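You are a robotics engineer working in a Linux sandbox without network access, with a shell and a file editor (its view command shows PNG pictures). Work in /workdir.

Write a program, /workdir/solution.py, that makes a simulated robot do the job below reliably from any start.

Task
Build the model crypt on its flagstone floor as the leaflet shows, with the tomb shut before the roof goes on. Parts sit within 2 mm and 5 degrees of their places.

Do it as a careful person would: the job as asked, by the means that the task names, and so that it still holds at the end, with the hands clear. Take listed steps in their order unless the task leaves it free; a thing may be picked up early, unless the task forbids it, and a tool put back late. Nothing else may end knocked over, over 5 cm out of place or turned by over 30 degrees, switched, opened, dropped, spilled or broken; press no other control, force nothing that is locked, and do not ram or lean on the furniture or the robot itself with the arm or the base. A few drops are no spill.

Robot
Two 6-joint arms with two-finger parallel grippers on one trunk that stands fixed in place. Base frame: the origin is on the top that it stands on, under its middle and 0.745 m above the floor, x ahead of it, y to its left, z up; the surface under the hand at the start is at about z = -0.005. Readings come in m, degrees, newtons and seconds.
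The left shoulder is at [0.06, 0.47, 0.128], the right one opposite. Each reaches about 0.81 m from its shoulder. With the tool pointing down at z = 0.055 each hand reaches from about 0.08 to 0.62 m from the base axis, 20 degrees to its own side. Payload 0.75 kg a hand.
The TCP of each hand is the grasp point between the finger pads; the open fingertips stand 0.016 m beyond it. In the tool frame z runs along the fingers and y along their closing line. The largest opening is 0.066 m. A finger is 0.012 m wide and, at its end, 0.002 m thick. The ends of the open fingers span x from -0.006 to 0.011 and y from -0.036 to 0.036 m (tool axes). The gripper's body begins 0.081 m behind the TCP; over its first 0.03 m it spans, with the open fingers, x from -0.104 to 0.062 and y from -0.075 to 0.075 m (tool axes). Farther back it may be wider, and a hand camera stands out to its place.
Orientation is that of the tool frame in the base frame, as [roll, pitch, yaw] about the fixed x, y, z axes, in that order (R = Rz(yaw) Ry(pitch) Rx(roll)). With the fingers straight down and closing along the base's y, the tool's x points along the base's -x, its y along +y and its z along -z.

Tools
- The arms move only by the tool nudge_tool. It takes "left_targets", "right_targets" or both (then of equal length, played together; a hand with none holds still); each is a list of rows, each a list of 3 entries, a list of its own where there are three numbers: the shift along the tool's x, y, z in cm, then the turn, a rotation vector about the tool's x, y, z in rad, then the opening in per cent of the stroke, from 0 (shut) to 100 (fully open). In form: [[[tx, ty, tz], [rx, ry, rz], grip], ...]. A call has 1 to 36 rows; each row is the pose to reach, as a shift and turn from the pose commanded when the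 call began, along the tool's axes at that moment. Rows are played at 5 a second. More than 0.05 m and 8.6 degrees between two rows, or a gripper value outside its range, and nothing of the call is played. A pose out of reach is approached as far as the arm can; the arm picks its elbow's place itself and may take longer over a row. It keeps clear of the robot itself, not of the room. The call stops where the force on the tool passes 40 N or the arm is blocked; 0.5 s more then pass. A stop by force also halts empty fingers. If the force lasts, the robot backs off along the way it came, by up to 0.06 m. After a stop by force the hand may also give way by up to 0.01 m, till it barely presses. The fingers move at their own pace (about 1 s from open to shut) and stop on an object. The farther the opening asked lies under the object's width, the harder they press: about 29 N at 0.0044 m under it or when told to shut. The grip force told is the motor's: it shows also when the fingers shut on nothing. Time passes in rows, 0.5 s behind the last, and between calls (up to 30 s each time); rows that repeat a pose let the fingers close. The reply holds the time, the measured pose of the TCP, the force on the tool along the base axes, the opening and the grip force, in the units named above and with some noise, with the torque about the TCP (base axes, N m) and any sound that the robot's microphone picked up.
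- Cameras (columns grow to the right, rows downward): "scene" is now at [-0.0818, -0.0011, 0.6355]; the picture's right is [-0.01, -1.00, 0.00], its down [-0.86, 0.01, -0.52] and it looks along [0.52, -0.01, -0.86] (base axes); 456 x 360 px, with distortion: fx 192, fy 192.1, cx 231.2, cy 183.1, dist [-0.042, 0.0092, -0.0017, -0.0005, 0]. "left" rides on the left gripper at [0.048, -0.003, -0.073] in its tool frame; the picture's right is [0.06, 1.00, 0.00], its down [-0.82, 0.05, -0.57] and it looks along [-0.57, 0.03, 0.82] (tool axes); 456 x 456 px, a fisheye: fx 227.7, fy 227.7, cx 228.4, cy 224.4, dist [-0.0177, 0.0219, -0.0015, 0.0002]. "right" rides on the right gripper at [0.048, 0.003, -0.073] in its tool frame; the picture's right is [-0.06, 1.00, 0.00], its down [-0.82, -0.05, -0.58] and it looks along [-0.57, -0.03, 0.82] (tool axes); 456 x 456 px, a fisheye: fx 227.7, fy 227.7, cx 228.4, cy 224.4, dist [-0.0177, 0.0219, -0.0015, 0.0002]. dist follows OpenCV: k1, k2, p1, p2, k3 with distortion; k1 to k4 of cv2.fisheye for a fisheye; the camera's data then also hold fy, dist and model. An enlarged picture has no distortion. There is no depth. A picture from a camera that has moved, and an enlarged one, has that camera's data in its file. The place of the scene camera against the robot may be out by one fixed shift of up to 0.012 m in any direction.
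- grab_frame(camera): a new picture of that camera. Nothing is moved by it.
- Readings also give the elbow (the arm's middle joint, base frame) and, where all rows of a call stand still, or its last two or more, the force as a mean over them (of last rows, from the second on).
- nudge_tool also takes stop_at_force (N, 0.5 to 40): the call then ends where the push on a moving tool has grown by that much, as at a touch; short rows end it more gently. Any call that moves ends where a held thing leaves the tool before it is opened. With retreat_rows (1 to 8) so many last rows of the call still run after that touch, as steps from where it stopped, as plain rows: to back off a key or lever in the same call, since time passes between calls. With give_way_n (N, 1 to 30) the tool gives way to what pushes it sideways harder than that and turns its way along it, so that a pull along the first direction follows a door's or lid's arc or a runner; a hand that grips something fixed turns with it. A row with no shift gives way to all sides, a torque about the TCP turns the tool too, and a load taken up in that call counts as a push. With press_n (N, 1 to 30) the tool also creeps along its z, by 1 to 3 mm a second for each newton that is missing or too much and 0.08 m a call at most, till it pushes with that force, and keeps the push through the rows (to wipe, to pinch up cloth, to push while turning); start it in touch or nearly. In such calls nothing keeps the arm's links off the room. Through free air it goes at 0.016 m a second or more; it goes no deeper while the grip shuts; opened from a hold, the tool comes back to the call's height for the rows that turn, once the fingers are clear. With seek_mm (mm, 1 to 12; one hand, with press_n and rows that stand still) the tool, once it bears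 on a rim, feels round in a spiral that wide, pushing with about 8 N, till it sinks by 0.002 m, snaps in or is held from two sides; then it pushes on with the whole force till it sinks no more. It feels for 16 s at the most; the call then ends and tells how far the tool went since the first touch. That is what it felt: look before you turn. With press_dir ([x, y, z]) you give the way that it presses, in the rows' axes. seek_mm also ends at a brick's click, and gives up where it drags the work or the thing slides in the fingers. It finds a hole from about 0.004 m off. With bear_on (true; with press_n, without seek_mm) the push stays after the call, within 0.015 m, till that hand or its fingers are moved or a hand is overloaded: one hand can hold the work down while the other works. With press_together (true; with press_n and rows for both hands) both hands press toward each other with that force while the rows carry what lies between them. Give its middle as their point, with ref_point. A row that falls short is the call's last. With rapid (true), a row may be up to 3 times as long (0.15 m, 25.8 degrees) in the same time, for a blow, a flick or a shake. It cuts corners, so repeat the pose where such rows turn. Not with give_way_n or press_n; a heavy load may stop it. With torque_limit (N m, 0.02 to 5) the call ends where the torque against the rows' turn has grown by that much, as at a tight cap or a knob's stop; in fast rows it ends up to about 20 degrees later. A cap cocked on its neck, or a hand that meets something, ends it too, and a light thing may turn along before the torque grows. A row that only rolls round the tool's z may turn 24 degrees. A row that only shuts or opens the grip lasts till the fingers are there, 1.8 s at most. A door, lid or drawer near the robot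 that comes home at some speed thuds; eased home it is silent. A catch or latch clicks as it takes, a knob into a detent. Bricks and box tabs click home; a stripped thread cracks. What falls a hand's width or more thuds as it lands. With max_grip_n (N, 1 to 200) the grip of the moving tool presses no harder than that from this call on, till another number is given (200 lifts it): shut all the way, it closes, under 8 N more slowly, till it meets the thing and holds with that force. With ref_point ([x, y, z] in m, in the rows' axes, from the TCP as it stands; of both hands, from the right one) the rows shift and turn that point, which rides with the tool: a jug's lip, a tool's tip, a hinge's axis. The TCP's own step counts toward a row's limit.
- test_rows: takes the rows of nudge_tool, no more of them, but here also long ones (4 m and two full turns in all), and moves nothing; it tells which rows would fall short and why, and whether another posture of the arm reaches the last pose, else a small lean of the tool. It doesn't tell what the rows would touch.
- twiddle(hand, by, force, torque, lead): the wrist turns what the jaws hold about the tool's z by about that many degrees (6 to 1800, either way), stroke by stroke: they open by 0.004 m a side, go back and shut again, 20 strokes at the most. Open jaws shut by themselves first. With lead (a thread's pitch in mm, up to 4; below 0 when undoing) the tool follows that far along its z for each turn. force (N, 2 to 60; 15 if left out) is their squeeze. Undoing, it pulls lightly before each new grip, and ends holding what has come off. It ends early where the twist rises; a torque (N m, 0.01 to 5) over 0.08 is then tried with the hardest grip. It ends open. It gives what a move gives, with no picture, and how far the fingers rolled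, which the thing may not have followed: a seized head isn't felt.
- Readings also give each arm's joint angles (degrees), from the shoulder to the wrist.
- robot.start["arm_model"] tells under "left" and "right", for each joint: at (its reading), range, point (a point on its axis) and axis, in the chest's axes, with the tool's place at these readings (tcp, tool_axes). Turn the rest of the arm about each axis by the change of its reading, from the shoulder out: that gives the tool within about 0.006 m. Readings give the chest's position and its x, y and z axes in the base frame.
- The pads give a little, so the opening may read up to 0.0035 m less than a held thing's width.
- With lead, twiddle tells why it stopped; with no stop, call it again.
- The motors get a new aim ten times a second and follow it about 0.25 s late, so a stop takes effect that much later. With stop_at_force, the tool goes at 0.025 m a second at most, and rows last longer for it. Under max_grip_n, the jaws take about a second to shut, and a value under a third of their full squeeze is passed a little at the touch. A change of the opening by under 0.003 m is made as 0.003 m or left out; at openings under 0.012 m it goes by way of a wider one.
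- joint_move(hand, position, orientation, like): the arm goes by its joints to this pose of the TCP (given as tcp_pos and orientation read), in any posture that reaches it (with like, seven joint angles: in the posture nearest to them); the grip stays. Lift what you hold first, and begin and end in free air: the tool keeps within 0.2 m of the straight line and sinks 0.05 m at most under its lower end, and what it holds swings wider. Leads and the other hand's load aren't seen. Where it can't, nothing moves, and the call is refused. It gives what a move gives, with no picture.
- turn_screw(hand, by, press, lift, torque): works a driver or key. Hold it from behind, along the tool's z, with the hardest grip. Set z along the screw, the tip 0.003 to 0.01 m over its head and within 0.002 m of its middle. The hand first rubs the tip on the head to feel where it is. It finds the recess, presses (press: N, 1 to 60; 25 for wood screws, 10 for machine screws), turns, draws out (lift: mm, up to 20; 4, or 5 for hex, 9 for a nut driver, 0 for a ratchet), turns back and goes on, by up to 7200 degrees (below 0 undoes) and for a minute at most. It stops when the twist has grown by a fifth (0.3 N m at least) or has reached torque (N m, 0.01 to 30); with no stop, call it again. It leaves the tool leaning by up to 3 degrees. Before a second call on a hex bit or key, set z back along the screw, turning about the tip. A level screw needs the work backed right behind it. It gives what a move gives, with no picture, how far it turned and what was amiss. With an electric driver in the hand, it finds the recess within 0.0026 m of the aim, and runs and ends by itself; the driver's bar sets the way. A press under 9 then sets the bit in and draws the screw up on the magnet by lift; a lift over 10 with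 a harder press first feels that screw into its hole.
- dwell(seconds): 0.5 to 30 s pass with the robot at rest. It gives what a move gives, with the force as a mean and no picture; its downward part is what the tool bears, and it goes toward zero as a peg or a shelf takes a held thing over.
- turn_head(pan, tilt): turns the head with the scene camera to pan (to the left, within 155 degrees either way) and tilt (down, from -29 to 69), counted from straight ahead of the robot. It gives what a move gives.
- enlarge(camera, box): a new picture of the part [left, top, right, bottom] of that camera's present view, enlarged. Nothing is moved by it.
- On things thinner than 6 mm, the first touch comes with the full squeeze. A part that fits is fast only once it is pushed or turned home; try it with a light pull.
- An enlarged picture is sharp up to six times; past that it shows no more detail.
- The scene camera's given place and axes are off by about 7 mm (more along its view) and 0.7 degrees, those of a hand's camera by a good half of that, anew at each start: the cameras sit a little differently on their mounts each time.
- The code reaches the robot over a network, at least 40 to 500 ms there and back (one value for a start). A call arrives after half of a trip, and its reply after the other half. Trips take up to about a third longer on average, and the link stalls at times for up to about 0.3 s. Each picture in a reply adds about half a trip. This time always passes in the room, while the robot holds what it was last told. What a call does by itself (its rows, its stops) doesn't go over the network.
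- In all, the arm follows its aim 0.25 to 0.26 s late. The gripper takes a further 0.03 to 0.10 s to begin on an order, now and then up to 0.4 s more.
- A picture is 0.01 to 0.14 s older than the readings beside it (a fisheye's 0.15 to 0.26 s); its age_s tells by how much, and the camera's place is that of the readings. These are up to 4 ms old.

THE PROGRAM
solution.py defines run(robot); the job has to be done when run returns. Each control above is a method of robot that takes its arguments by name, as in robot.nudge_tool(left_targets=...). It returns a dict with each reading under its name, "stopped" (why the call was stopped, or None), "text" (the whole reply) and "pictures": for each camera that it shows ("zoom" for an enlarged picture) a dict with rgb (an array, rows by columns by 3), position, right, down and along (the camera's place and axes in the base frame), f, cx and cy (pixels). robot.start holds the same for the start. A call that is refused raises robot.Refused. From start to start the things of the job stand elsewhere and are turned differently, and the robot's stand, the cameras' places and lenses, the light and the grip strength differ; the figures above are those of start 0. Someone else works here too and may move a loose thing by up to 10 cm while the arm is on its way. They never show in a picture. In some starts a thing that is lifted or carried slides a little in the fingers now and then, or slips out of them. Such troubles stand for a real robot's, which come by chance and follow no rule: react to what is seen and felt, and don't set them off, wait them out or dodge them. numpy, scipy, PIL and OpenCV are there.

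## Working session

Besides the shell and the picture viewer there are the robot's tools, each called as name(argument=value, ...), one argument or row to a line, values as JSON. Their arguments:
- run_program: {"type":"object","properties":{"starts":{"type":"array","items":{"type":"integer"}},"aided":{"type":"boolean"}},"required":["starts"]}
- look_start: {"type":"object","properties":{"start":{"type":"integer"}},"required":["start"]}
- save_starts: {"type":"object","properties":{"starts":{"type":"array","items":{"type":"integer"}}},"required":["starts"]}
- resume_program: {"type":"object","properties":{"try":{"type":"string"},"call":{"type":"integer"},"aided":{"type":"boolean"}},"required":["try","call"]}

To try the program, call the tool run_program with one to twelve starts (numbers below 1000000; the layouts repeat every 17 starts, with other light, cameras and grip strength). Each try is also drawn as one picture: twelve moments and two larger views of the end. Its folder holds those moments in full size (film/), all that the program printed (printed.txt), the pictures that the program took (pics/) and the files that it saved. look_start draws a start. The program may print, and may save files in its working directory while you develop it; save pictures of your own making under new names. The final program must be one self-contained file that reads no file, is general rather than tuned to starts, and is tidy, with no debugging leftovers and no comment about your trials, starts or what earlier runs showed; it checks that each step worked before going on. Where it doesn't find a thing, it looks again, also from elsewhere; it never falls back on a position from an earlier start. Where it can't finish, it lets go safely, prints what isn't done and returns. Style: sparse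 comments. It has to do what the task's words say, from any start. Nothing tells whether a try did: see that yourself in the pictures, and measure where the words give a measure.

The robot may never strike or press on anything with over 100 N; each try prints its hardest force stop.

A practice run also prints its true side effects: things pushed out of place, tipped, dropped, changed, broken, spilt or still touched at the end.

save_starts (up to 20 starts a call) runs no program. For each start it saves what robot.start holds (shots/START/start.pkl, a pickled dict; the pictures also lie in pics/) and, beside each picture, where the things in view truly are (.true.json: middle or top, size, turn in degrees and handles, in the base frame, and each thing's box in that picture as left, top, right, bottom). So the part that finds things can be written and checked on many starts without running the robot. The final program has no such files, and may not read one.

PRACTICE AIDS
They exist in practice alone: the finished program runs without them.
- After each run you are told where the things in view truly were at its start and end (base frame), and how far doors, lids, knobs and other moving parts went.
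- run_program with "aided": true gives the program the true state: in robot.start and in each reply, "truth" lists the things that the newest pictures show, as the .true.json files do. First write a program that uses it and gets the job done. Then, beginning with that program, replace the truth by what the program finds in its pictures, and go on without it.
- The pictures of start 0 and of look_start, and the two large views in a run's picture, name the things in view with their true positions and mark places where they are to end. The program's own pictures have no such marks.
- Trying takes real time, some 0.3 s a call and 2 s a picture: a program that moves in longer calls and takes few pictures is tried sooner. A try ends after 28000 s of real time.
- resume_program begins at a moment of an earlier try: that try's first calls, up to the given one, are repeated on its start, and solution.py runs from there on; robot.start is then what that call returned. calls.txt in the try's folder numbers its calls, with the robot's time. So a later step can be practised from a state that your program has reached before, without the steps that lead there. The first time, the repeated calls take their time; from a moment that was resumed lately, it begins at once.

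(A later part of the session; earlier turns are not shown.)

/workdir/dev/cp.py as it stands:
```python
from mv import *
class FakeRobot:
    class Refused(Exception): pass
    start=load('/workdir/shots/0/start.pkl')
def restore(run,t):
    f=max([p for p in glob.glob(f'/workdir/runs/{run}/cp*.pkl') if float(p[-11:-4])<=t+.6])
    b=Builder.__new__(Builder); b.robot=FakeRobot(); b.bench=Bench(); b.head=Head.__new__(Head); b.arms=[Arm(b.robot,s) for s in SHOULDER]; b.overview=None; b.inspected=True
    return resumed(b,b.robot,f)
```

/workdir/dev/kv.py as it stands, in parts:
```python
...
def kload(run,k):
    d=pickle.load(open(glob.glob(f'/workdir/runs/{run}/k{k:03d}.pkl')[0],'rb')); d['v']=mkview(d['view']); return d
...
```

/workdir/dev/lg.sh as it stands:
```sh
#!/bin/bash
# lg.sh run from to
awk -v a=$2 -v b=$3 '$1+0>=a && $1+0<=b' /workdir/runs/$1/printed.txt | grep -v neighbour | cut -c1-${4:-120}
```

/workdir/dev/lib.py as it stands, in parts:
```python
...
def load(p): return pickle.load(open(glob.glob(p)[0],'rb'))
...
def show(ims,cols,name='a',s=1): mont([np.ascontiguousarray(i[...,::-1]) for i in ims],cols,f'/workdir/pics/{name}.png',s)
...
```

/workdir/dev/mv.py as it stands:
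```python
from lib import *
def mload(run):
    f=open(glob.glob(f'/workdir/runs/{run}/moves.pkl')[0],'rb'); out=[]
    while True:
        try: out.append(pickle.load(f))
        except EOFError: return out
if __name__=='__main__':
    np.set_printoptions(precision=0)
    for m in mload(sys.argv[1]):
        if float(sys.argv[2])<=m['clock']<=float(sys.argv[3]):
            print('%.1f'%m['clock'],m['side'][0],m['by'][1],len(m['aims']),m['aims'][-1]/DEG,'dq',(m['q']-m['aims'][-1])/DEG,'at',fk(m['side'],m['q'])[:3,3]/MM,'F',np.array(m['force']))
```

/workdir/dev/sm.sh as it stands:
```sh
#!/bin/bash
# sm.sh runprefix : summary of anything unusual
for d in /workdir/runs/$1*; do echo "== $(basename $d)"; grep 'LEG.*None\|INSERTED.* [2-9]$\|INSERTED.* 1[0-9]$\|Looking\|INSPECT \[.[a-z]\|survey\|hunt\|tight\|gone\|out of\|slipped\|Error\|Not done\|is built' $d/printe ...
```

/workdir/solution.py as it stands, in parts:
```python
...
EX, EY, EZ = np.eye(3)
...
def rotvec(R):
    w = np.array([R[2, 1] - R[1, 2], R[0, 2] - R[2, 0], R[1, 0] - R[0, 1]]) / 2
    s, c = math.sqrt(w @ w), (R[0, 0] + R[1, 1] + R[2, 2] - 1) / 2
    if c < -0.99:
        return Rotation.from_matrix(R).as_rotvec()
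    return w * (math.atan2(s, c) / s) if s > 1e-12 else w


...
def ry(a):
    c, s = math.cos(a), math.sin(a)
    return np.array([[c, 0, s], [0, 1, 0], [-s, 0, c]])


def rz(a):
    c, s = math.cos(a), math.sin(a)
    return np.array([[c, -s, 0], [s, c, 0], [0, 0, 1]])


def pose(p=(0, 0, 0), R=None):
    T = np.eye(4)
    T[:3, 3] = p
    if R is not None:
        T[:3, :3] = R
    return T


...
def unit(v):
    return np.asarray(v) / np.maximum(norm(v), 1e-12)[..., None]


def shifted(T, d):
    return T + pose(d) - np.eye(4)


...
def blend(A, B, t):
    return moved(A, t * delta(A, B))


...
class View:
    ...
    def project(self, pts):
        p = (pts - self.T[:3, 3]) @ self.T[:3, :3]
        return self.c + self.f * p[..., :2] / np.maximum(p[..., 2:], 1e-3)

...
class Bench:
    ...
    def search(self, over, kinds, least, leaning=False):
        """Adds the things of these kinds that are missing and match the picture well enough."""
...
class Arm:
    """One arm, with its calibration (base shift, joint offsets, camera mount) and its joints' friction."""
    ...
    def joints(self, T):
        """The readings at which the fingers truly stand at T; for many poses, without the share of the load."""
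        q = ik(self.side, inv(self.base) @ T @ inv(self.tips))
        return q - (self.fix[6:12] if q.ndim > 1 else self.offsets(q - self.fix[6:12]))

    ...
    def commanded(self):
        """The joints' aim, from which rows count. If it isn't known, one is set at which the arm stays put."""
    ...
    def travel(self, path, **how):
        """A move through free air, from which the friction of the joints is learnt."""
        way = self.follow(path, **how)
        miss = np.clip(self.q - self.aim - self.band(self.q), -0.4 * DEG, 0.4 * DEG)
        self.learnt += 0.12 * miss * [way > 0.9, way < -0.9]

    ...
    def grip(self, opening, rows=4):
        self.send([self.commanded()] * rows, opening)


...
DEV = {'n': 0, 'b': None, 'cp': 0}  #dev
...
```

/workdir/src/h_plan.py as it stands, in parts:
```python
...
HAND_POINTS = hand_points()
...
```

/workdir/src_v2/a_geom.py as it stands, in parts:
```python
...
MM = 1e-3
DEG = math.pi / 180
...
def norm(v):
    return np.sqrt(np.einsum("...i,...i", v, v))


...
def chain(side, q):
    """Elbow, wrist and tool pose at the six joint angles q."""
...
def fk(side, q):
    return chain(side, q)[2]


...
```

run_program(
  starts=[114,106,107,108,109],
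)

```text
start 114: the program ran to its end; ended at 1133 s after 569 calls; force stops 0; side effects: none; picture: runs/023_start114/film.png
truly, at the start (base frame, m): crypt floor middle [0.401, 0.102, 0.012], turned 176.0 degrees; crypt pillar middle [0.214, 0.237, 0.03], turned -87.0 degrees; crypt pillar middle [0.247, 0.067, 0.039], turned 32.0 degrees; crypt pillar middle [0.202, 0.097, 0.03], turned -78.0 degrees; crypt pillar middle [0.336, 0.338, 0.046], turned -96.0 degrees; crypt pillar middle [0.183, 0.342, 0.005], turned 124.0 degrees; crypt pillar middle [0.169, 0.195, 0.005], turned 126.0 degrees; plain wall middle [0.51, 0.248, 0.037], turned -96.0 degrees; window wall middle [0.338, -0.167, 0.037], turned -96.0 degrees; window wall middle [0.461, 0.253, 0.037], turned -96.0 degrees; plain wall middle [0.288, -0.162, 0.037], turned -96.0 degrees; barred wall middle [0.411, 0.258, 0.037], turned -96.0 degrees; door wall middle [0.238, -0.157, 0.037], turned -96.0 degrees; stone tomb middle [0.365, 0.4, 0.014], turned 153.0 degrees; tomb lid middle [0.554, 0.336, 0.013], turned 24.0 degrees; stone well middle [0.136, 0.32, 0.006], turned 175.0 degrees
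truly, at the end (base frame, m): crypt floor middle [0.401, 0.102, 0.012], turned 176.0 degrees; crypt pillar middle [0.404, 0.137, 0.047], turned -4.0 degrees; crypt pillar middle [0.318, 0.063, 0.047], turned -4.0 degrees; crypt pillar middle [0.398, 0.057, 0.047], turned -94.0 degrees; crypt pillar middle [0.484, 0.132, 0.047], turned -94.0 degrees; crypt pillar middle [0.478, 0.052, 0.047], turned 86.0 degrees; crypt pillar middle [0.324, 0.142, 0.047], turned -4.0 degrees; plain wall middle [0.438, 0.055, 0.047], turned -4.0 degrees; window wall middle [0.481, 0.092, 0.047], turned -94.0 degrees; window wall middle [0.358, 0.06, 0.047], turned -4.0 degrees; plain wall middle [0.321, 0.103, 0.047], turned -95.0 degrees; barred wall middle [0.444, 0.134, 0.047], turned -4.0 degrees; door wall middle [0.365, 0.14, 0.047], turned -4.0 degrees; stone tomb middle [0.441, 0.094, 0.026], turned 176.0 degrees; stone well middle [0.361, 0.099, 0.027], turned -93.0 degrees; crypt roof middle [0.441, 0.094, 0.094], turned -4.0 degrees
.40
1125   seated pillar 0.34 0.34 0.57 [0.8 0.4 0.7] -0.39
1125   seated battlement 0.51 0.51 0.87 [0.2 0.1 0.9] -0.09
1125   seated pillar 0.00 0.00 0.00 [0.0 0.0 0.0] 0.00
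1125   seated tomb 0.00 0.00 0.00 [0.0 0.0 0.0] 0.00
1125   seated pillar 0.48 0.48 0.62 [0.3 0.1 0.5] 0.08
1125   seated battlement 0.58 0.58 0.65 [0.6 0.5 0.5] 0.62
1125   seated brazier 0.60 0.67 0.85 [1.0 0.6 0.5] -0.47
1125   seated plain wall 0.33 0.33 0.48 [0.8 0.4 0.2] 0.43
1125 INSPECT [] k166
The crypt is built.

start 106: the program ran to its end; ended at 885 s after 580 calls; force stops 0; side effects: none; picture: runs/023_start106/film.png
truly, at the start (base frame, m): crypt floor middle [0.407, 0.009, 0.011], turned -99.0 degrees; crypt pillar middle [0.179, 0.167, 0.029], turned -97.0 degrees; crypt pillar middle [0.145, 0.237, 0.004], turned -112.0 degrees; crypt pillar middle [0.225, -0.026, 0.038], turned -155.0 degrees; crypt pillar middle [0.152, 0.104, 0.004], turned 64.0 degrees; crypt pillar middle [0.246, 0.001, 0.013], turned 62.0 degrees; crypt pillar middle [0.214, 0.091, 0.013], turned -14.0 degrees; plain wall middle [0.47, 0.22, 0.036], turned -86.0 degrees; window wall middle [0.368, -0.217, 0.036], turned -86.0 degrees; window wall middle [0.42, 0.217, 0.036], turned -86.0 degrees; plain wall middle [0.318, -0.22, 0.036], turned -86.0 degrees; barred wall middle [0.37, 0.214, 0.036], turned -86.0 degrees; door wall middle [0.268, -0.224, 0.036], turned -86.0 degrees; stone tomb middle [0.323, 0.371, 0.013], turned -3.0 degrees; tomb lid middle [0.417, 0.325, 0.012], turned -19.0 degrees; stone well middle [0.046, 0.26, 0.005], turned -21.0 degrees
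truly, at the end (base frame, m): crypt floor middle [0.407, 0.009, 0.011], turned -99.0 degrees; crypt pillar middle [0.464, 0.081, 0.046], turned -9.0 degrees; crypt pillar middle [0.451, 0.002, 0.046], turned 81.0 degrees; crypt pillar middle [0.36, -0.065, 0.046], turned -98.0 degrees; crypt pillar middle [0.439, -0.077, 0.046], turned 171.0 degrees; crypt pillar middle [0.372, 0.014, 0.046], turned -9.0 degrees; crypt pillar middle [0.385, 0.093, 0.046], turned 81.0 degrees; plain wall middle [0.458, 0.041, 0.046], turned 81.0 degrees; window wall middle [0.446, -0.038, 0.046], turned -99.0 degrees; plain wall middle [0.4, -0.071, 0.046], turned 171.0 degrees; barred wall middle [0.378, 0.054, 0.046], turned -99.0 degrees; door wall middle [0.366, -0.025, 0.046], turned -99.0 degrees; stone tomb middle [0.418, 0.047, 0.025], turned 81.0 degrees; tomb lid middle [0.418, 0.047, 0.038], turned 81.0 degrees; stone well middle [0.406, -0.032, 0.026], turned 171.0 degrees; crypt roof middle [0.418, 0.048, 0.093], turned -99.0 degrees
0 0.0] 0.00
879   seated pillar 0.00 0.00 0.00 [0.0 0.0 0.0] 0.00
879   seated battlement 0.54 0.54 0.96 [0.4 0.2 1.2] -0.22
879   seated pillar 0.39 0.39 0.69 [0.3 0.1 0.4] 0.05
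879   seated pillar 0.44 0.44 0.33 [0.3 0.1 0.9] -0.13
879   seated brazier 0.69 0.69 0.85 [0.9 0.7 0.1] 0.71
879   seated battlement 0.56 0.56 0.51 [0.5 0.3 0.4] 0.34
879   seated pillar 0.47 0.47 0.50 [0.4 0.2 0.1] 0.23
879   seated plain wall 0.18 0.18 0.03 [0.2 0.0 0.5] 0.01
879 INSPECT [] k185
The crypt is built.

start 107: the program ran to its end; ended at 1533 s after 1081 calls; force stops 0; side effects: none; picture: runs/023_start107/film.png
truly, at the start (base frame, m): crypt floor middle [0.406, -0.001, 0.009], turned -94.0 degrees; crypt pillar middle [0.24, 0.271, 0.043], turned -91.0 degrees; crypt pillar middle [0.206, 0.062, 0.036], turned -177.0 degrees; crypt pillar middle [0.23, 0.121, 0.036], turned -7.0 degrees; crypt pillar middle [0.141, 0.236, 0.002], turned 80.0 degrees; crypt pillar middle [0.296, 0.121, 0.036], turned -138.0 degrees; crypt pillar middle [0.277, 0.068, 0.036], turned -173.0 degrees; plain wall middle [0.476, 0.197, 0.034], turned -91.0 degrees; window wall middle [0.342, -0.232, 0.034], turned -91.0 degrees; window wall middle [0.426, 0.197, 0.034], turned -91.0 degrees; plain wall middle [0.292, -0.232, 0.034], turned -91.0 degrees; barred wall middle [0.376, 0.198, 0.034], turned -91.0 degrees; door wall middle [0.242, -0.231, 0.034], turned -91.0 degrees; stone tomb middle [0.338, 0.333, 0.011], turned -91.0 degrees; tomb lid middle [0.443, 0.363, 0.01], turned -48.0 degrees; stone well middle [0.269, 0.382, 0.012], turned 175.0 degrees
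truly, at the end (base frame, m): crypt floor middle [0.406, -0.001, 0.009], turned -94.0 degrees; crypt pillar middle [0.376, 0.081, 0.044], turned -94.0 degrees; crypt pillar middle [0.366, -0.079, 0.044], turned 176.0 degrees; crypt pillar middle [0.446, -0.084, 0.044], turned -5.0 degrees; crypt pillar middle [0.371, 0.001, 0.044], turned 176.0 degrees; plain wall middle [0.453, 0.036, 0.044], turned -94.0 degrees; window wall middle [0.448, -0.044, 0.044], turned -93.0 degrees; window wall middle [0.415, 0.078, 0.044], turned -4.0 degrees; plain wall middle [0.406, -0.081, 0.044], turned 177.0 degrees; barred wall middle [0.373, 0.041, 0.044], turned -94.0 degrees; door wall middle [0.368, -0.039, 0.044], turned -93.0 degrees; stone tomb middle [0.414, 0.038, 0.023], turned -94.0 degrees; tomb lid middle [0.414, 0.038, 0.036], turned -93.0 degrees; stone well middle [0.408, -0.041, 0.024], turned 86.0 degrees; crypt roof middle [0.413, 0.038, 0.091], turned -94.0 degrees; crypt parapet middle [0.373, 0.04, 0.09], turned -94.0 degrees
.0 0.0]
1486 LEG right brazier to None 23.23 [10.7 10.0]
1499 identify brazier 0.60 0.60 1.00 [-1.7 0.8 2.9 -0.1 -0.6 -0.2] k189
Looking again: the arm stopped: out of reach
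1509 recheck floor 0.59 [1.2 -0.0 -1.6 0.1 -0.3 0.0]
1509 survey k190 {} [('brazier', 0.42)]
1509 LEG right brazier to None 25.25 [50.1 50.0]
1523 identify brazier 0.50 0.58 1.00 [2.0 -1.0 -4.2 -0.0 1.6 0.5] k191
1523 LEG right brazier to None 24.07 [31.6 30.0]
Looking again: the arm stopped: out of reach
Not done: brazier

start 108: the program ran to its end; ended at 989 s after 542 calls; force stops 0; side effects: none; picture: runs/023_start108/film.png
truly, at the start (base frame, m): crypt floor middle [0.335, -0.003, 0.008], turned -88.0 degrees; crypt pillar middle [0.29, 0.14, 0.036], turned -105.0 degrees; crypt pillar middle [0.233, 0.129, 0.036], turned -73.0 degrees; crypt pillar middle [0.228, -0.045, 0.036], turned -143.0 degrees; crypt pillar middle [0.157, 0.238, 0.001], turned 49.0 degrees; crypt pillar middle [0.226, 0.042, 0.036], turned -40.0 degrees; crypt pillar middle [0.144, -0.142, 0.001], turned -80.0 degrees; plain wall middle [0.468, 0.217, 0.033], turned -88.0 degrees; window wall middle [0.351, -0.217, 0.033], turned -88.0 degrees; window wall middle [0.418, 0.215, 0.033], turned -88.0 degrees; plain wall middle [0.301, -0.219, 0.033], turned -88.0 degrees; barred wall middle [0.368, 0.213, 0.033], turned -88.0 degrees; door wall middle [0.251, -0.22, 0.033], turned -88.0 degrees; stone tomb middle [0.321, 0.378, 0.01], turned 121.0 degrees; tomb lid middle [0.51, 0.338, 0.01], turned 158.0 degrees; stone well middle [0.149, 0.015, 0.002], turned -48.0 degrees
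truly, at the end (base frame, m): crypt floor middle [0.335, -0.003, 0.008], turned -88.0 degrees; crypt pillar middle [0.377, 0.079, 0.044], turned -178.0 degrees; crypt pillar middle [0.297, 0.076, 0.044], turned -88.0 degrees; crypt pillar middle [0.302, -0.084, 0.044], turned -88.0 degrees; crypt pillar middle [0.382, -0.081, 0.044], turned -90.0 degrees; crypt pillar middle [0.38, -0.001, 0.044], turned 2.0 degrees; crypt pillar middle [0.3, -0.004, 0.044], turned -178.0 degrees; plain wall middle [0.378, 0.038, 0.043], turned -88.0 degrees; window wall middle [0.381, -0.041, 0.043], turned -88.0 degrees; window wall middle [0.338, 0.077, 0.043], turned 1.0 degrees; plain wall middle [0.343, -0.082, 0.043], turned -178.0 degrees; barred wall middle [0.298, 0.036, 0.043], turned -88.0 degrees; door wall middle [0.301, -0.043, 0.043], turned -88.0 degrees; stone tomb middle [0.339, 0.037, 0.022], turned 92.0 degrees; tomb lid middle [0.339, 0.037, 0.036], turned 92.0 degrees; stone well middle [0.342, -0.043, 0.023], turned -28.0 degrees
84 [0.3 0.1 1.5] 0.15
982   seated pillar 0.33 0.46 0.12 [1.0 0.3 2.5] 0.03
982   seated brazier 0.72 0.72 1.00 [0.4 0.3 0.1] 0.36
982   seated pillar 0.26 0.26 0.39 [0.3 0.0 0.6] 0.01
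982   seated pillar 0.00 0.00 0.00 [0.0 0.0 0.0] 0.00
982   seated plain wall 0.23 0.23 0.02 [0.2 0.0 0.6] 0.01
982   seated pillar 0.36 0.36 0.71 [0.2 0.0 0.6] 0.02
982   seated well 0.61 0.61 0.91 [0.6 0.1 0.2] 0.07
982   seated brazier 0.49 0.49 0.92 [0.5 0.0 0.0] -0.02
982 INSPECT [] k171
The crypt is built.

start 109: the program ran to its end; ended at 1739 s after 1193 calls; force stops 0; side effects: none; picture: runs/023_start109/film.png
truly, at the start (base frame, m): crypt floor middle [0.308, -0.03, 0.016], turned 170.0 degrees; crypt pillar middle [0.151, 0.105, 0.034], turned 146.0 degrees; crypt pillar middle [0.118, 0.21, 0.009], turned 4.0 degrees; crypt pillar middle [0.175, 0.153, 0.043], turned -43.0 degrees; crypt pillar middle [0.11, 0.247, 0.009], turned -117.0 degrees; crypt pillar middle [0.108, 0.019, 0.009], turned -118.0 degrees; crypt pillar middle [0.226, 0.105, 0.043], turned -115.0 degrees; plain wall middle [0.445, 0.245, 0.041], turned -91.0 degrees; window wall middle [0.306, -0.182, 0.041], turned -91.0 degrees; window wall middle [0.395, 0.246, 0.041], turned -91.0 degrees; plain wall middle [0.257, -0.181, 0.041], turned -91.0 degrees; barred wall middle [0.345, 0.247, 0.041], turned -91.0 degrees; door wall middle [0.207, -0.18, 0.041], turned -91.0 degrees; stone tomb middle [0.316, 0.411, 0.018], turned 152.0 degrees; tomb lid middle [0.449, 0.44, 0.017], turned -42.0 degrees; stone well middle [0.071, 0.325, 0.01], turned 159.0 degrees
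truly, at the end (base frame, m): crypt floor middle [0.309, -0.031, 0.016], turned 170.0 degrees; crypt pillar middle [0.301, -0.075, 0.051], turned 171.0 degrees; crypt pillar middle [0.38, -0.089, 0.051], turned 171.0 degrees; crypt pillar middle [0.236, 0.018, 0.051], turned -100.0 degrees; crypt pillar middle [0.393, -0.01, 0.051], turned -9.0 degrees; crypt pillar middle [0.222, -0.061, 0.051], turned 81.0 degrees; crypt pillar middle [0.315, 0.004, 0.051], turned -99.0 degrees; plain wall middle [0.229, -0.023, 0.051], turned -100.0 degrees; window wall middle [0.262, -0.068, 0.051], turned 170.0 degrees; plain wall middle [0.34, -0.081, 0.051], turned 170.0 degrees; barred wall middle [0.354, -0.003, 0.051], turned -10.0 degrees; door wall middle [0.276, 0.011, 0.051], turned 171.0 degrees; stone tomb middle [0.347, -0.043, 0.03], turned -10.0 degrees; stone well middle [0.268, -0.029, 0.031], turned -83.0 degrees; crypt roof middle [0.347, -0.043, 0.098], turned -10.0 degrees; crypt parapet middle [0.34, -0.082, 0.097], turned 171.0 degrees
 recheck floor 0.61 [0.9 -0.1 -1.5 0.5 -0.0 -0.0]
1686 survey k230 {} []
Looking again: no way is found to the pillar
1686 recheck floor 0.61 [0.9 -0.1 -1.4 0.5 -0.0 -0.0]
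1686 survey k231 {} []
Looking again: no way is found to the pillar
1686 recheck floor 0.60 [0.9 -0.1 -1.4 0.5 -0.0 0.0]
1686 survey k232 {} []
Looking again: no way is found to the pillar
1686 recheck floor 0.61 [0.9 -0.0 -1.5 0.5 -0.0 0.0]
1686 survey k233 {} []
Looking again: no way is found to the pillar
Not done: pillar
```

```bash
cd /workdir && bash dev/sm.sh 023 | grep -v "survey k[0-9]* {} \[\]" | cut -c1-110 | uniq -c | cut -c6- | head -120
```

```text
 1 == 023_start106
 1 136 INSERTED tomb 2
 1 317 INSERTED pillar 2
 1 357 INSERTED pillar 2
 1 441 INSERTED pillar 2
 1 The crypt is built.
 1 == 023_start107
 1 13 survey k1 {} [('brazier', 0.43), ('brazier', 0.42)]
 1 183 INSERTED well 2
 1 247 INSERTED pillar 2
 1 395 INSERTED pillar 2
 1 850 LEG right brazier to None 5.06 [38.4 40.0]
 1 Looking again: the arm stopped: out of reach
 1 866 survey k166 {} [('brazier', 0.42)]
 1 883 LEG right brazier to None 6.02 [39.9 40.0]
 1 Looking again: the arm stopped: out of reach
 1 901 survey k169 {} [('brazier', 0.42)]
 1 901 LEG right brazier to None 8.57 [20.6 20.0]
 1 Looking again: the arm stopped: out of reach
 1 924 survey k171 {} [('brazier', 0.42)]
 1 924 LEG right brazier to None 9.93 [40.0 40.0]
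 1 Looking again: the arm stopped: out of reach
 1 948 survey k173 {} [('brazier', 0.42)]
 1 1054 LEG right brazier to None 10.77 [40.6 40.0]
 1 Looking again: the arm stopped: out of reach
 1 1077 survey k175 {} [('brazier', 0.42)]
 1 1077 LEG right brazier to None 13.03 [49.9 50.0]
 1 Looking again: the arm stopped: stopped in row 20 (right hand): the arm was blocked (arm near the robot's body
 1 1097 survey k176 {} [('brazier', 0.42)]
 1 1097 LEG right brazier to None 13.47 [19.9 20.0]
 1 Looking again: the arm stopped: out of reach
 1 1118 survey k177 {} [('brazier', 0.42)]
 1 1118 LEG right brazier to None 13.73 [49.9 50.0]
 1 Looking again: the arm stopped: out of reach
 1 1138 survey k178 {} [('brazier', 0.42)]
 1 1138 LEG right brazier to None 16.15 [29.9 30.0]
 1 Looking again: the arm stopped: out of reach
 1 1158 survey k179 {} [('brazier', 0.42)]
 1 1264 LEG right brazier to None 16.21 [39.9 40.0]
 1 Looking again: the arm stopped: out of reach
 1 1284 survey k180 {} [('brazier', 0.42)]
 1 1284 LEG right brazier to None 18.03 [9.9 10.0]
 1 1298 LEG right brazier to None 19.11 [10.1 10.0]
 1 Looking again: the arm stopped: out of reach
 1 1312 survey k183 {} [('brazier', 0.42)]
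 1 1312 LEG right brazier to None 19.51 [50.0 50.0]
 1 1325 LEG right brazier to None 18.33 [31.6 30.0]
 1 1329 LEG right brazier to None 18.97 [30.7 30.0]
 1 Looking again: the arm stopped: out of reach
 1 1338 survey k186 {} [('brazier', 0.42)]
 1 1338 LEG right brazier to None 20.81 [40.7 40.0]
 1 Looking again: the arm stopped: out of reach
 1 1360 survey k187 {} [('brazier', 0.42)]
 1 1360 LEG right brazier to None 21.91 [50.7 50.0]
 1 Looking again: the arm stopped: out of reach
 1 1380 survey k188 {} [('brazier', 0.42)]
 1 1486 LEG right brazier to None 23.23 [10.7 10.0]
 1 Looking again: the arm stopped: out of reach
 1 1509 survey k190 {} [('brazier', 0.42)]
 1 1509 LEG right brazier to None 25.25 [50.1 50.0]
 1 1523 LEG right brazier to None 24.07 [31.6 30.0]
 1 Looking again: the arm stopped: out of reach
 1 Not done: brazier
 1 == 023_start108
 1 16 survey k1 {} [('barred wall', 0.43)]
 1 322 INSERTED pillar 4
 1 447 route is tight 82.04 52
 1 The crypt is built.
 1 == 023_start109
 1 433 INSERTED pillar 2
 1 438 LEG left pillar to None 4.83 [12.9 10.0]
 1 450 LEG right pillar to None 4.24 [9.7 10.0]
 1 Looking again: the arm stopped: stopped in row 32 (right hand): the held thing left the tool; the commanded po
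 1 The pillar slipped out.
 1 621 INSERTED pillar 7
 1 1148 INSERTED brazier 2
 1 1159 INSPECT ['pillar', 'pillar'] k213
 1 1163 INSPECT ['pillar', 'pillar'] k214
 1 1174 INSPECT ['pillar', 'pillar'] k215
 1 The pillar is out of its place.
19 Looking again: no way is found to the pillar
 1 Not done: pillar
 1 == 023_start114
 1 333 LEG left pillar to None 3.45 [19.9 20.0]
 1 670 LEG right window wall to None 3.23 [9.5 10.0]
 1 973 LEG right battlement to None 3.14 [19.6 20.0]
 1 The crypt is built.
```

```bash
cd /workdir/dev && bash lg.sh 023_start107 850 950 150; python3 mv.py 023_start107 850 950 | sed 's/  */ /g' | cut -c1-150; tail -3 ../runs/023_start107/calls.txt | cut -c1-300
```

```text
850   crypt 0.47 700 [0.3 0.4 -0.3 0.0 -0.1 0.0]
850   seated brazier 0.59 0.59 1.00 [0.6 0.1 0.1] 0.03
850 LEG right brazier to None 5.06 [38.4 40.0]
856 identify brazier 0.61 0.63 1.00 [-0.2 -0.4 4.8 0.1 1.5 -1.2] k165
866 recheck floor 0.54 [2.0 -0.4 -1.9 0.3 -0.4 0.1]
866 survey k166 {} [('brazier', 0.42)]
883   crypt 0.48 700 [0.2 -0.1 -1.6 -0.2 -0.2 -0.1]
883   seated roof 0.58 0.58 0.73 [0.1 0.0 0.3] -0.00
883   seated window wall 0.44 0.44 0.75 [0.6 0.4 0.2] 0.45
883   seated plain wall 0.41 0.41 0.76 [0.8 0.3 0.6] 0.41
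883   seated barred wall 0.00 0.00 0.00 [0.0 0.0 0.0] 0.00
883   seated window wall 0.00 0.00 0.00 [0.0 0.0 0.0] 0.00
883   seated door wall 0.47 0.47 0.71 [0.3 0.1 0.3] 0.15
883   seated well 0.61 0.61 0.91 [0.4 0.2 0.1] 0.13
883   seated pillar 0.26 0.26 0.39 [0.3 0.1 0.3] -0.11
883   seated tomb 0.00 0.00 0.00 [0.0 0.0 0.0] 0.00
883   seated lid 0.00 0.00 0.00 [0.0 0.0 0.0] 0.00
883   seated battlement 0.55 0.55 0.49 [0.4 0.3 0.1] 0.30
883   seated pillar 0.30 0.40 0.12 [1.2 0.2 2.8] 0.07
883   seated battlement 0.58 0.58 0.85 [0.5 0.0 0.4] 0.06
883   seated pillar 0.42 0.42 0.97 [0.3 0.1 0.3] 0.05
883   seated pillar 0.40 0.40 0.33 [0.3 0.1 0.5] 0.09
883   seated pillar 0.51 0.51 0.40 [0.2 0.1 1.4] 0.03
883   seated plain wall 0.19 0.19 0.02 [0.2 0.0 0.7] 0.01
883   seated pillar 0.00 0.00 0.00 [0.0 0.0 0.0] 0.00
883   seated brazier 0.70 0.70 0.98 [1.0 0.6 0.1] 0.64
883 INSPECT [] k167
883 LEG right brazier to None 6.02 [39.9 40.0]
891 identify brazier 0.54 0.57 1.00 [-0.0 -0.7 -3.6 0.1 0.7 -0.4] k168
901 recheck floor 0.59 [1.3 0.1 -0.4 0.3 -0.2 0.1]
901 survey k169 {} [('brazier', 0.42)]
901 LEG right brazier to None 8.57 [20.6 20.0]
914 identify brazier 0.70 0.71 1.00 [-0.1 0.2 2.5 -0.1 -0.6 -0.1] k170
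924 recheck floor 0.59 [1.2 0.0 -1.6 0.1 -0.3 0.0]
924 survey k171 {} [('brazier', 0.42)]
924 LEG right brazier to None 9.93 [40.0 40.0]
938 identify brazier 0.53 0.56 1.00 [0.6 -0.2 -2.4 0.0 0.5 -0.1] k172
948 recheck floor 0.58 [1.3 0.0 -1.6 0.1 -0.3 0.0]
948 survey k173 {} [('brazier', 0.42)]
856.2 r travel 21 [ 17. -11. 135. 13. 92. 18.] dq [ 0. 0. 0. -0. -0. 0.] at [ 178. -387. 109.] F [0. 1. 1.]
859.0 r travel 14 [ 16. 6. 141. 15. 71. 13.] dq [ 0. -14. -5. -1. 19. 5.] at [ 178. -387. 98.] F [1. 1. 2.]
866.3 r travel 21 [ -1. -5. 97. 1. 87. -90.] dq [ 0. 0. 1. -0. -0. 1.] at [ 393. -473. 216.] F [-4. 1. -3.]
882.7 r travel 20 [53. 19. 76. 2. 64. 1.] dq [-0. 0. 2. -0. -0. -1.] at [375. -55. 172.] F [-4. -7. -2.]
890.9 r travel 27 [ 16. -11. 135. 14. 94. -162.] dq [ 0. 0. -0. -0. -0. 0.] at [ 172. -386. 113.] F [1. 1. 2.]
893.7 r travel 14 [ 16. 6. 142. 15. 71. -167.] dq [ 1. -15. -6. -1. 20. 5.] at [ 173. -386. 103.] F [0. 1. 2.]
900.6 r travel 19 [ -1. -5. 97. 1. 87. -89.] dq [ 0. 0. 1. 0. 0. -0.] at [ 395. -473. 217.] F [-4. 1. -2.]
914.4 r travel 20 [ 22. -26. 140. 10. 84. 26.] dq [-1. 1. 0. -0. -0. -1.] at [ 175. -387. 114.] F [3. 2. 1.]
917.2 r travel 12 [ 22. -15. 149. 11. 64. 22.] dq [-0. -9. -7. -1. 16. 3.] at [ 176. -387. 100.] F [1. 0. 3.]
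924.3 r travel 20 [ -1. -5. 97. 1. 87. -90.] dq [0. 0. 1. 0. 0. 0.] at [ 393. -473. 217.] F [-5. 0. -4.]
938.0 r travel 19 [ 16. -11. 135. 14. 94. -162.] dq [-0. 0. 0. -0. -0. 0.] at [ 171. -386. 113.] F [ 1. -1. 3.]
940.7 r travel 14 [ 16. 5. 142. 15. 71. -167.] dq [ 0. -14. -6. -1. 20. 5.] at [ 173. -387. 101.] F [1. 1. 2.]
947.6 r travel 19 [ -1. -5. 97. 1. 87. -89.] dq [ 0. 0. 1. -0. -0. -1.] at [ 394. -473. 217.] F [-4. 1. -2.]
1079 1527.8 s nudge_tool
1080 1528.7 s joint_move
1081 1533.2 s nudge_tool
```

```bash
cd /workdir/dev && bash lg.sh 023_start109 1150 1175 150 | grep -v "0.00 0.00 0.00"; rm -f ../pics/a.png; python3 kv.py 023_start109 1.2 3 213 214 215
```

```text
1153   crypt 0.41 700 [0.7 -0.2 -0.5 0.1 -0.1 -0.1]
1153   seated brazier 0.64 0.64 1.00 [0.4 0.6 0.4] 0.28
1159   crypt 0.44 700 [0.7 0.6 -0.2 0.6 0.1 0.1]
1159   seated roof 0.54 0.54 0.78 [0.2 0.1 0.6] 0.17
1159   seated window wall 0.41 0.41 0.89 [0.6 0.3 0.3] 0.45
1159   seated plain wall 0.28 0.28 0.56 [0.7 0.4 0.2] 0.45
1159   seated plain wall 0.37 0.37 0.58 [0.1 0.0 0.3] 0.04
1159   seated door wall 0.41 0.41 0.84 [0.7 0.2 0.2] 0.18
1159   seated pillar 0.38 0.38 0.44 [0.3 0.2 0.6] -0.18
1159   seated well 0.62 0.62 0.82 [0.1 0.0 0.1] 0.01
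1159   seated pillar 0.51 0.57 0.25 [0.4 0.3 4.1] -0.19
1159   seated battlement 0.53 0.53 0.87 [0.1 0.0 0.6] 0.07
1159   seated pillar 0.34 0.34 0.60 [0.5 0.2 0.8] -0.21
1159   seated battlement 0.54 0.54 0.93 [0.4 0.4 0.5] 0.36
1159   seated pillar 0.20 0.20 0.22 [0.3 0.0 0.1] -0.01
1159   seated brazier 0.61 0.67 0.96 [0.9 0.6 0.5] -0.71
1159   seated brazier 0.60 0.74 0.52 [0.7 0.9 0.6] -0.06
1159   seated pillar 0.45 0.45 0.62 [0.5 0.3 1.3] 0.27
1159 INSPECT ['pillar', 'pillar'] k213
1163   crypt 0.49 700 [0.0 0.3 0.6 -0.0 -0.0 0.1]
1163   seated pillar 0.34 0.34 0.19 [0.7 0.2 2.0] 0.22
1163 INSPECT ['pillar', 'pillar'] k214
1174   crypt 0.51 700 [0.2 -0.8 -0.2 -0.0 0.0 -0.0]
1174   seated pillar 0.57 0.57 0.68 [0.1 0.0 0.7] -0.04
1174   seated pillar 0.41 0.41 0.48 [0.7 0.3 1.1] -0.32
1174 INSPECT ['pillar', 'pillar'] k215
```

```bash
cd /workdir/dev && cat > t5.py <<'E'
from cp import *
import re
np.set_printoptions(precision=0)
for m in mload('023_start107'):
    if m['clock']>850 and np.abs(m['q']-m['aims'][-1]).max()>3*DEG:
        e,w,T=chain('right',m['q']); print(m['clock'],m['q']/DEG,T[:3,3]/MM,'wrist',w/MM,'tilt',round(math.acos(-T[2,2])/DEG))
out=load('/workdir/runs/022_start114/o.pkl')
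Q=np.array([q for q,r in out]); P=np.array([fk('left',q) for q in Q]); hit=np.array(['body' in r for q,r in out]); ok=np.array(['every' in r for q,r in out])
import matplotlib; matplotlib.use('Agg'); import matplotlib.pyplot as plt
E
timeout 300 python3 t5.py 2>&1 | sed 's/  */ /g' | tail -25; python3 -c "
import pickle
s=pickle.load(open('/workdir/shots/0/start.pkl','rb')); print(s.keys()); print(str(s['arm_model'])[:900])"
```

```text
859.0 [ 16. -8. 136. 14. 90. 17.] [ 178. -387. 98.] wrist [ 304. -400. 252.] tilt 40
893.7 [ 16. -9. 136. 14. 91. -162.] [ 173. -386. 103.] wrist [ 301. -400. 255.] tilt 40
917.2 [ 22. -24. 142. 10. 80. 26.] [ 176. -387. 100.] wrist [ 244. -396. 288.] tilt 20
940.7 [ 16. -9. 136. 14. 91. -162.] [ 173. -387. 101.] wrist [ 302. -401. 253.] tilt 40
1069.5 [ 16. -8. 136. 14. 90. 17.] [ 177. -387. 98.] wrist [ 304. -401. 252.] tilt 40
1090.3 [ 14. -4. 132. 15. 99. -163.] [ 179. -388. 115.] wrist [ 329. -404. 246.] tilt 49
1110.7 [ 22. -25. 142. 10. 80. 25.] [ 175. -387. 101.] wrist [ 241. -396. 289.] tilt 20
1131.1 [ 14. -1. 133. 15. 96. -165.] [ 176. -387. 101.] wrist [ 327. -402. 230.] tilt 50
1151.2 [ 19. -17. 139. 12. 85. -159.] [ 174. -386. 100.] wrist [ 272. -398. 274.] tilt 29
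1276.4 [ 16. -8. 136. 14. 90. 17.] [ 178. -388. 98.] wrist [ 304. -401. 252.] tilt 40
1304.5 [ 28. -33. 145. 7. 76. 32.] [ 170. -386. 101.] wrist [ 206. -393. 298.] tilt 10
1331.7 [ 19. -17. 139. 12. 86. -158.] [ 172. -387. 102.] wrist [ 272. -399. 275.] tilt 30
1352.3 [ 16. -8. 135. 14. 91. 18.] [ 179. -387. 98.] wrist [ 307. -400. 250.] tilt 40
1373.2 [ 13. -1. 133. 15. 96. -165.] [ 178. -389. 100.] wrist [ 330. -406. 228.] tilt 50
1501.8 [ 28. -33. 145. 6. 76. 33.] [ 170. -388. 101.] wrist [ 206. -392. 298.] tilt 11
1526.3 [ 19. -17. 139. 13. 87. -159.] [ 170. -387. 104.] wrist [ 273. -397. 274.] tilt 31
Traceback (most recent call last):
 File "/workdir/dev/t5.py", line 9, in <module>
 import matplotlib; matplotlib.use('Agg'); import matplotlib.pyplot as plt
 ^^^^^^^^^^^^^^^^^
ModuleNotFoundError: No module named 'matplotlib'
dict_keys(['stopped', 'text', 'clock', 'left_tcp_pos', 'left_orientation', 'left_ft_force', 'left_torque', 'left_gripper_width', 'left_gripper_force', 'left_joint angles', 'left_elbow', 'right_tcp_pos', 'right_orientation', 'right_ft_force', 'right_torque', 'right_gripper_width', 'right_gripper_force', 'right_joint angles', 'right_elbow', 'chest position', 'chest axes', 'head pan, tilt', 'pictures', 'arm_model'])
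{'left': {'at': [55.9, 39.51, 0.0, 32.39, 0.11, 109.5, 55.52], 'range': [[-175.0, 175.0], [-104.0, 70.0], [0.0, 0.0], [2.0, 178.0], [-175.0, 175.0], [-105.0, 126.0], [-175.0, 175.0]], 'point': [[0.06, 0.47, -0.048], [0.06, 0.47, 0.0], [0.06, 0.47, 0.0], [0.1928, 0.2739, 0.1936], [0.2994, 0.1165, 0.2557], [0.3527, 0.0378, 0.2868], [0.3511, 0.0398, 0.1821]], 'axis': [[0.0, 0.0, -1.0], [0.828, 0.5607, 0.0], [0.0, 0.0, 0.0], [0.828, 0.5607, 0.0], [-0.5329, 0.7871, -0.3106], [0.8284, 0.5602, -0.0018], [0.0152, -0.0193, 0.9997]], 'slides': [False, False, False, False, False, False, False], 'tcp': [0.3497, 0.0416, 0.0871], 'tool_axes': [[-0.9999, 0.0064, 0.0145], [0.0066, 0.9998, 0.0192], [-0.0144, 0.0193, -0.9997]]}, 'right': {'at': [40.85, 7.98, 0.0, 82.17, 0.05, 91.17, 40.43], 'range': [[-175.0, 175.0], [-104.0, 70.0], [0.0, 0.0], [2.0, 178.0], [-175.0, 175.0], [-105.0, 126.0], [-175.0, 175.
```

```bash
cd /workdir/dev && cat > t5.py <<'E'
from cp import *
import re
from scipy.optimize import differential_evolution
np.set_printoptions(precision=0)
S=np.array([fk('right',m['q']) for m in mload('023_start107') if m['clock']>850 and np.abs(m['q']-m['aims'][-1]).max()>3*DEG])
out=load('/workdir/runs/022_start114/o.pkl')
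Q=np.array([q for q,r in out]); P=np.array([fk('left',q) for q in Q]); hit=np.array(['body' in r and '6 (row' in r for q,r in out]); ok=np.array(['every' in r for q,r in out])
g=np.array(list(itertools.product(np.linspace(0,1,4),repeat=3))); g=g[((g==0)|(g==1)).sum(1)>=2]
def dist(p,P):
    x0,x1,w,h,fx0,fx1,fy,fz=p
    H=np.r_[np.array([fx0,-fy,-80])+g*np.array([fx1-fx0,2*fy,fz+80]),HAND_POINTS[HAND_POINTS[:,2]<-.058,:3]/MM]
    pts=H@P[:,:3,:3].transpose(0,2,1)+P[:,None,:3,3]/MM
    d=np.stack([np.maximum(x0-pts[...,0],pts[...,0]-x1),np.abs(np.abs(pts[...,1])-470)-w,pts[...,2]-h],-1)
    return (norm(np.maximum(d,0))+np.minimum(d.max(-1),0)).min(1)
def cost(p):
    d=dist(p,P)-10
    return np.clip(d[hit]+1,0,8).sum()+np.clip(1-d[ok],0,8).sum()+.3*np.clip(np.abs(dist(p,S)-12),0,8).sum()
r=differential_evolution(cost,[(-200,-50),(120,190),(70,130),(50,100),(-40,0),(5,40),(30,75),(0,25)],maxiter=40,popsize=8,seed=0,polish=False)
print(r.x,r.fun); d=dist(r.x,P)-10; print(np.sort(d[hit])[-12:],np.sort(d[ok])[:12],dist(r.x,S)-10,hit.sum())
for i in np.flatnonzero(hit&(d>3)): print(Q[i]/DEG,P[i,:3,3]/MM,out[i][1][25:130])
E
timeout 550 python3 t5.py 2>&1 | sed 's/  */ /g' | tail -25
```

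```text
[-130. 158. 85. 77. -1. 9. 40. 14.] 66.5558814682851
[ -5. -4. -3. -2. -2. -1. -1. 2. 3. 4. 9. 241.] [-15. -12. -11. -4. -2. -0. -0. 1. 1. 1. 1. 1.] [ 2. 3. 2. 2. 2. 15. 2. 2. 2. 2. 1. 3. 3. 2. 1. 3.] 93
[-81. 9. 116. -59. 40. 111.] [ 17. 18. 103.] t: row 6 (row 6: the arm would meet the robot's body; short by 0.012 m and 4.0 degrees; no clear posture 
[ -94. 6. 146. -56. 72. -102.] [-109. 317. 53.] t: row 6 (row 6: the arm would meet the robot's body; short by 0.008 m and 4.0 degrees; no clear posture 
[-95. -22. 157. 16. 17. 141.] [ 57. 220. 41.] t: row 6 (row 6: the arm would meet the robot's body; short by 0.004 m and 33.0 degrees; no clear posture
[-104. -40. 161. -30. 49. -33.] [-51. 340. 62.] t: row 6 (row 6: the arm would meet the robot's body; short by 0.004 m and 0.0 degrees; no clear posture 
```

```bash
cd /workdir && cat > dev/exp9.py <<'E'
def _run(robot):
    import re
    a=Arm(robot,'right'); DEV['b']=None
    def probe(A,B,w=100):
        S0=inv(fk('right',a.commanded()))
        P=[blend(fk('right',a.aim),shifted(A,EZ*(.2-A[2,3])),t) for t in (.25,.5,.75,1)]+[A,B]
        r=robot.test_rows(right_targets=[[(S[:3,3]*100).tolist(),rotvec(S[:3,:3]).tolist(),w] for S in [S0@T for T in P]])['text']
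        m=re.search(r"row 6: the arm would meet the robot's body; short by ([\d.]+) m and ([\d.]+)",r)
        return '%.0f'%((B[:3,3]+unit(A[:3,3]-B[:3,3])*float(m[1]))@np.abs(unit(A[:3,3]-B[:3,3]))/MM)+('*' if float(m[2])>1 else '') if m else 'ok' if 'every' in r else '?'
    a.travel([a.joints(pose((.33,-.42,.2),ry(math.pi)))])
    for w in (.066,.03):
        a.grip(w,6)
        for roll in (0,90,170):
            tilts=(0,10,20,40,60)
            print(w,roll,'front',[probe(*[pose((x,-.42,.025),ry((180+t)*DEG)@rz(roll*DEG)) for x in (.25,.16)],100*w/.066) for t in tilts],
              'side',[probe(*[pose((.1,y,.025),rz(90*DEG)@ry((180+t)*DEG)@rz((roll if roll<100 else 160)*DEG)) for y in (-.28,-.38)],100*w/.066) for t in tilts],flush=True)
        print('corner',[(y,probe(*[pose((x,y*MM,.025),ry(200*DEG)) for x in (.25,.13)],100*w/.066)) for y in range(-400,-300,10)])
    print('row opening',probe(*[pose((x,-.42,.025),ry(200*DEG)@rz(90*DEG)) for x in (.25,.16)],100))
E
cat src/*.py dev/exp9.py > solution.py; cd dev; rm -f ../pics/a.png; cat > t5.py <<'E'
from kv import *
d=kload('023_start107',166); v=d['v']; u=v.project(np.array([.15,-.42,0.])).astype(int)
im=v.rgb[max(u[1]-250,0):u[1]+200,u[0]-250:u[0]+200]
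show([im,kload('023_start107',170)['v'].rgb],2)
E
python3 t5.py
```

```text
(no output)
```

run_program(
  starts=[107],
)

```text
start 107: the program ran to its end; ended at 21 s after 85 calls; force stops 0; side effects: none; picture: runs/024_start107/film.png
truly, at the start (base frame, m): crypt floor middle [0.406, -0.001, 0.009], turned -94.0 degrees; crypt pillar middle [0.24, 0.271, 0.043], turned -91.0 degrees; crypt pillar middle [0.206, 0.062, 0.036], turned -177.0 degrees; crypt pillar middle [0.23, 0.121, 0.036], turned -7.0 degrees; crypt pillar middle [0.141, 0.236, 0.002], turned 80.0 degrees; crypt pillar middle [0.296, 0.121, 0.036], turned -138.0 degrees; crypt pillar middle [0.277, 0.068, 0.036], turned -173.0 degrees; plain wall middle [0.476, 0.197, 0.034], turned -91.0 degrees; window wall middle [0.342, -0.232, 0.034], turned -91.0 degrees; window wall middle [0.426, 0.197, 0.034], turned -91.0 degrees; plain wall middle [0.292, -0.232, 0.034], turned -91.0 degrees; barred wall middle [0.376, 0.198, 0.034], turned -91.0 degrees; door wall middle [0.242, -0.231, 0.034], turned -91.0 degrees; stone tomb middle [0.338, 0.333, 0.011], turned -91.0 degrees; tomb lid middle [0.443, 0.363, 0.01], turned -48.0 degrees; stone well middle [0.269, 0.382, 0.012], turned 175.0 degrees
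truly, at the end (base frame, m): crypt floor middle [0.406, -0.001, 0.009], turned -94.0 degrees; crypt pillar middle [0.24, 0.271, 0.043], turned -91.0 degrees; crypt pillar middle [0.206, 0.062, 0.036], turned -177.0 degrees; crypt pillar middle [0.23, 0.121, 0.036], turned -7.0 degrees; crypt pillar middle [0.141, 0.236, 0.002], turned 80.0 degrees; crypt pillar middle [0.296, 0.121, 0.036], turned -138.0 degrees; crypt pillar middle [0.277, 0.068, 0.036], turned -173.0 degrees; plain wall middle [0.476, 0.197, 0.034], turned -91.0 degrees; window wall middle [0.342, -0.232, 0.034], turned -91.0 degrees; window wall middle [0.426, 0.197, 0.034], turned -91.0 degrees; plain wall middle [0.292, -0.232, 0.034], turned -91.0 degrees; barred wall middle [0.376, 0.198, 0.034], turned -91.0 degrees; door wall middle [0.242, -0.231, 0.034], turned -91.0 degrees; stone tomb middle [0.338, 0.333, 0.011], turned -91.0 degrees; tomb lid middle [0.443, 0.363, 0.01], turned -48.0 degrees; stone well middle [0.269, 0.382, 0.012], turned 175.0 degrees
64'), (-330, '154'), (-320, '138'), (-310, 'ok')]
0.03 0 front ['198', '188', '181', '180', '182'] side ['-332', '-341', '-352', '-359', '-358']
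0.03 90 front ['209', '201', '194', '187', '190'] side ['-324', '-332', '-342', '-350', '-347']
0.03 170 front ['?', '?', '?', '?', '?'] side ['-325', '-335', '-346', '-359', '-361']
corner [(-400, '180'), (-390, '179'), (-380, '176'), (-370, '173'), (-360, '165'), (-350, '156'), (-340, '141'), (-330, 'ok'), (-320, 'ok'), (-310, 'ok')]
row opening 194
```

View /workdir/pics/a.png

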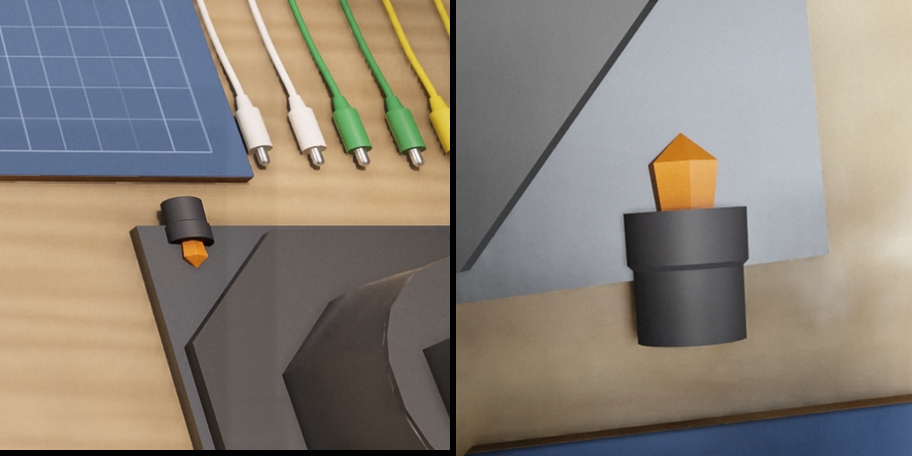

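```bash
cd /workdir && head -5 runs/024_start107/printed.txt | cut -c1-200; python3 - <<'E'
import json,glob,pickle,numpy as np,math
for s in (5,8,7):
    t=json.load(open(glob.glob(f'shots/{s}/pics/*scene*.true.json')[0]))
    t=t if isinstance(t,list) else t.get('things',t)
    print(s,[(x['name'],x.get('centre')) for x in t if 'floor' in x['name'] or 'well' in x['name']])
det=pickle.load(open('dev/det.pkl','rb'))
for n in det:
    for name,T in det[n][3]:
        d=math.hypot(max(T[0,3]-.162,0),max(abs(abs(T[1,3])-.47)-.093,0)); m=math.hypot(T[0,3],T[1,3])
        if d<.07 or m<.12: print(n,int(n)%17,name,(T[:3,3]*1e3).round(),round(d*1e3),round(T[2,2],1))
E
```

```text
0.066 0 front ['198', '190', '180', '179', '182'] side ['-329', '-339', '-349', '-352', '-351']
0.066 90 front ['227', '219', '209', '204', '199'] side ['-306', '-315', '-325', '-334', '-339']
0.066 170 front ['?', '?', '?', '?', '?'] side ['-313', '-323', '-333', '-345', '-343']
corner [(-400, '181'), (-390, '180'), (-380, '180'), (-370, '179'), (-360, '175'), (-350, '171'), (-340, '164'), (-330, '154'), (-320, '138'), (-310, 'ok')]
0.03 0 front ['198', '188', '181', '180', '182'] side ['-332', '-341', '-352', '-359', '-358']
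5 [('crypt floor', [0.406, -0.001, 0.008]), ('stone well', [0.269, 0.382, 0.011])]
8 [('crypt floor', [0.341, 0.055, 0.012]), ('stone well', [0.184, 0.448, 0.015])]
7 [('crypt floor', [0.308, -0.03, 0.016]), ('stone well', [0.071, 0.325, 0.01])]
102 0 well [100. 323.  -5.] 54 1.0
103 1 well [198. 400.   4.] 36 1.0
105 3 well [157. 350.  -5.] 27 1.0
107 5 brazier [ 175. -387.    7.] 13 -0.0
109 7 well [ 73. 336.  -5.] 41 1.0
109 7 pillar [89. 47.  7.] 330 -0.0
109 7 brazier [ 206. -331.    4.] 63 1.0
110 8 pillar [172. 325.   2.] 53 1.0
110 8 well [184. 454.   4.] 22 1.0
114 12 well [153. 323.  -5.] 54 1.0
114 12 pillar [174. 334.   5.] 45 -0.0
118 16 pillar [107.  54.   7.] 323 -0.0
20 3 well [143. 363.  -5.] 14 1.0
```

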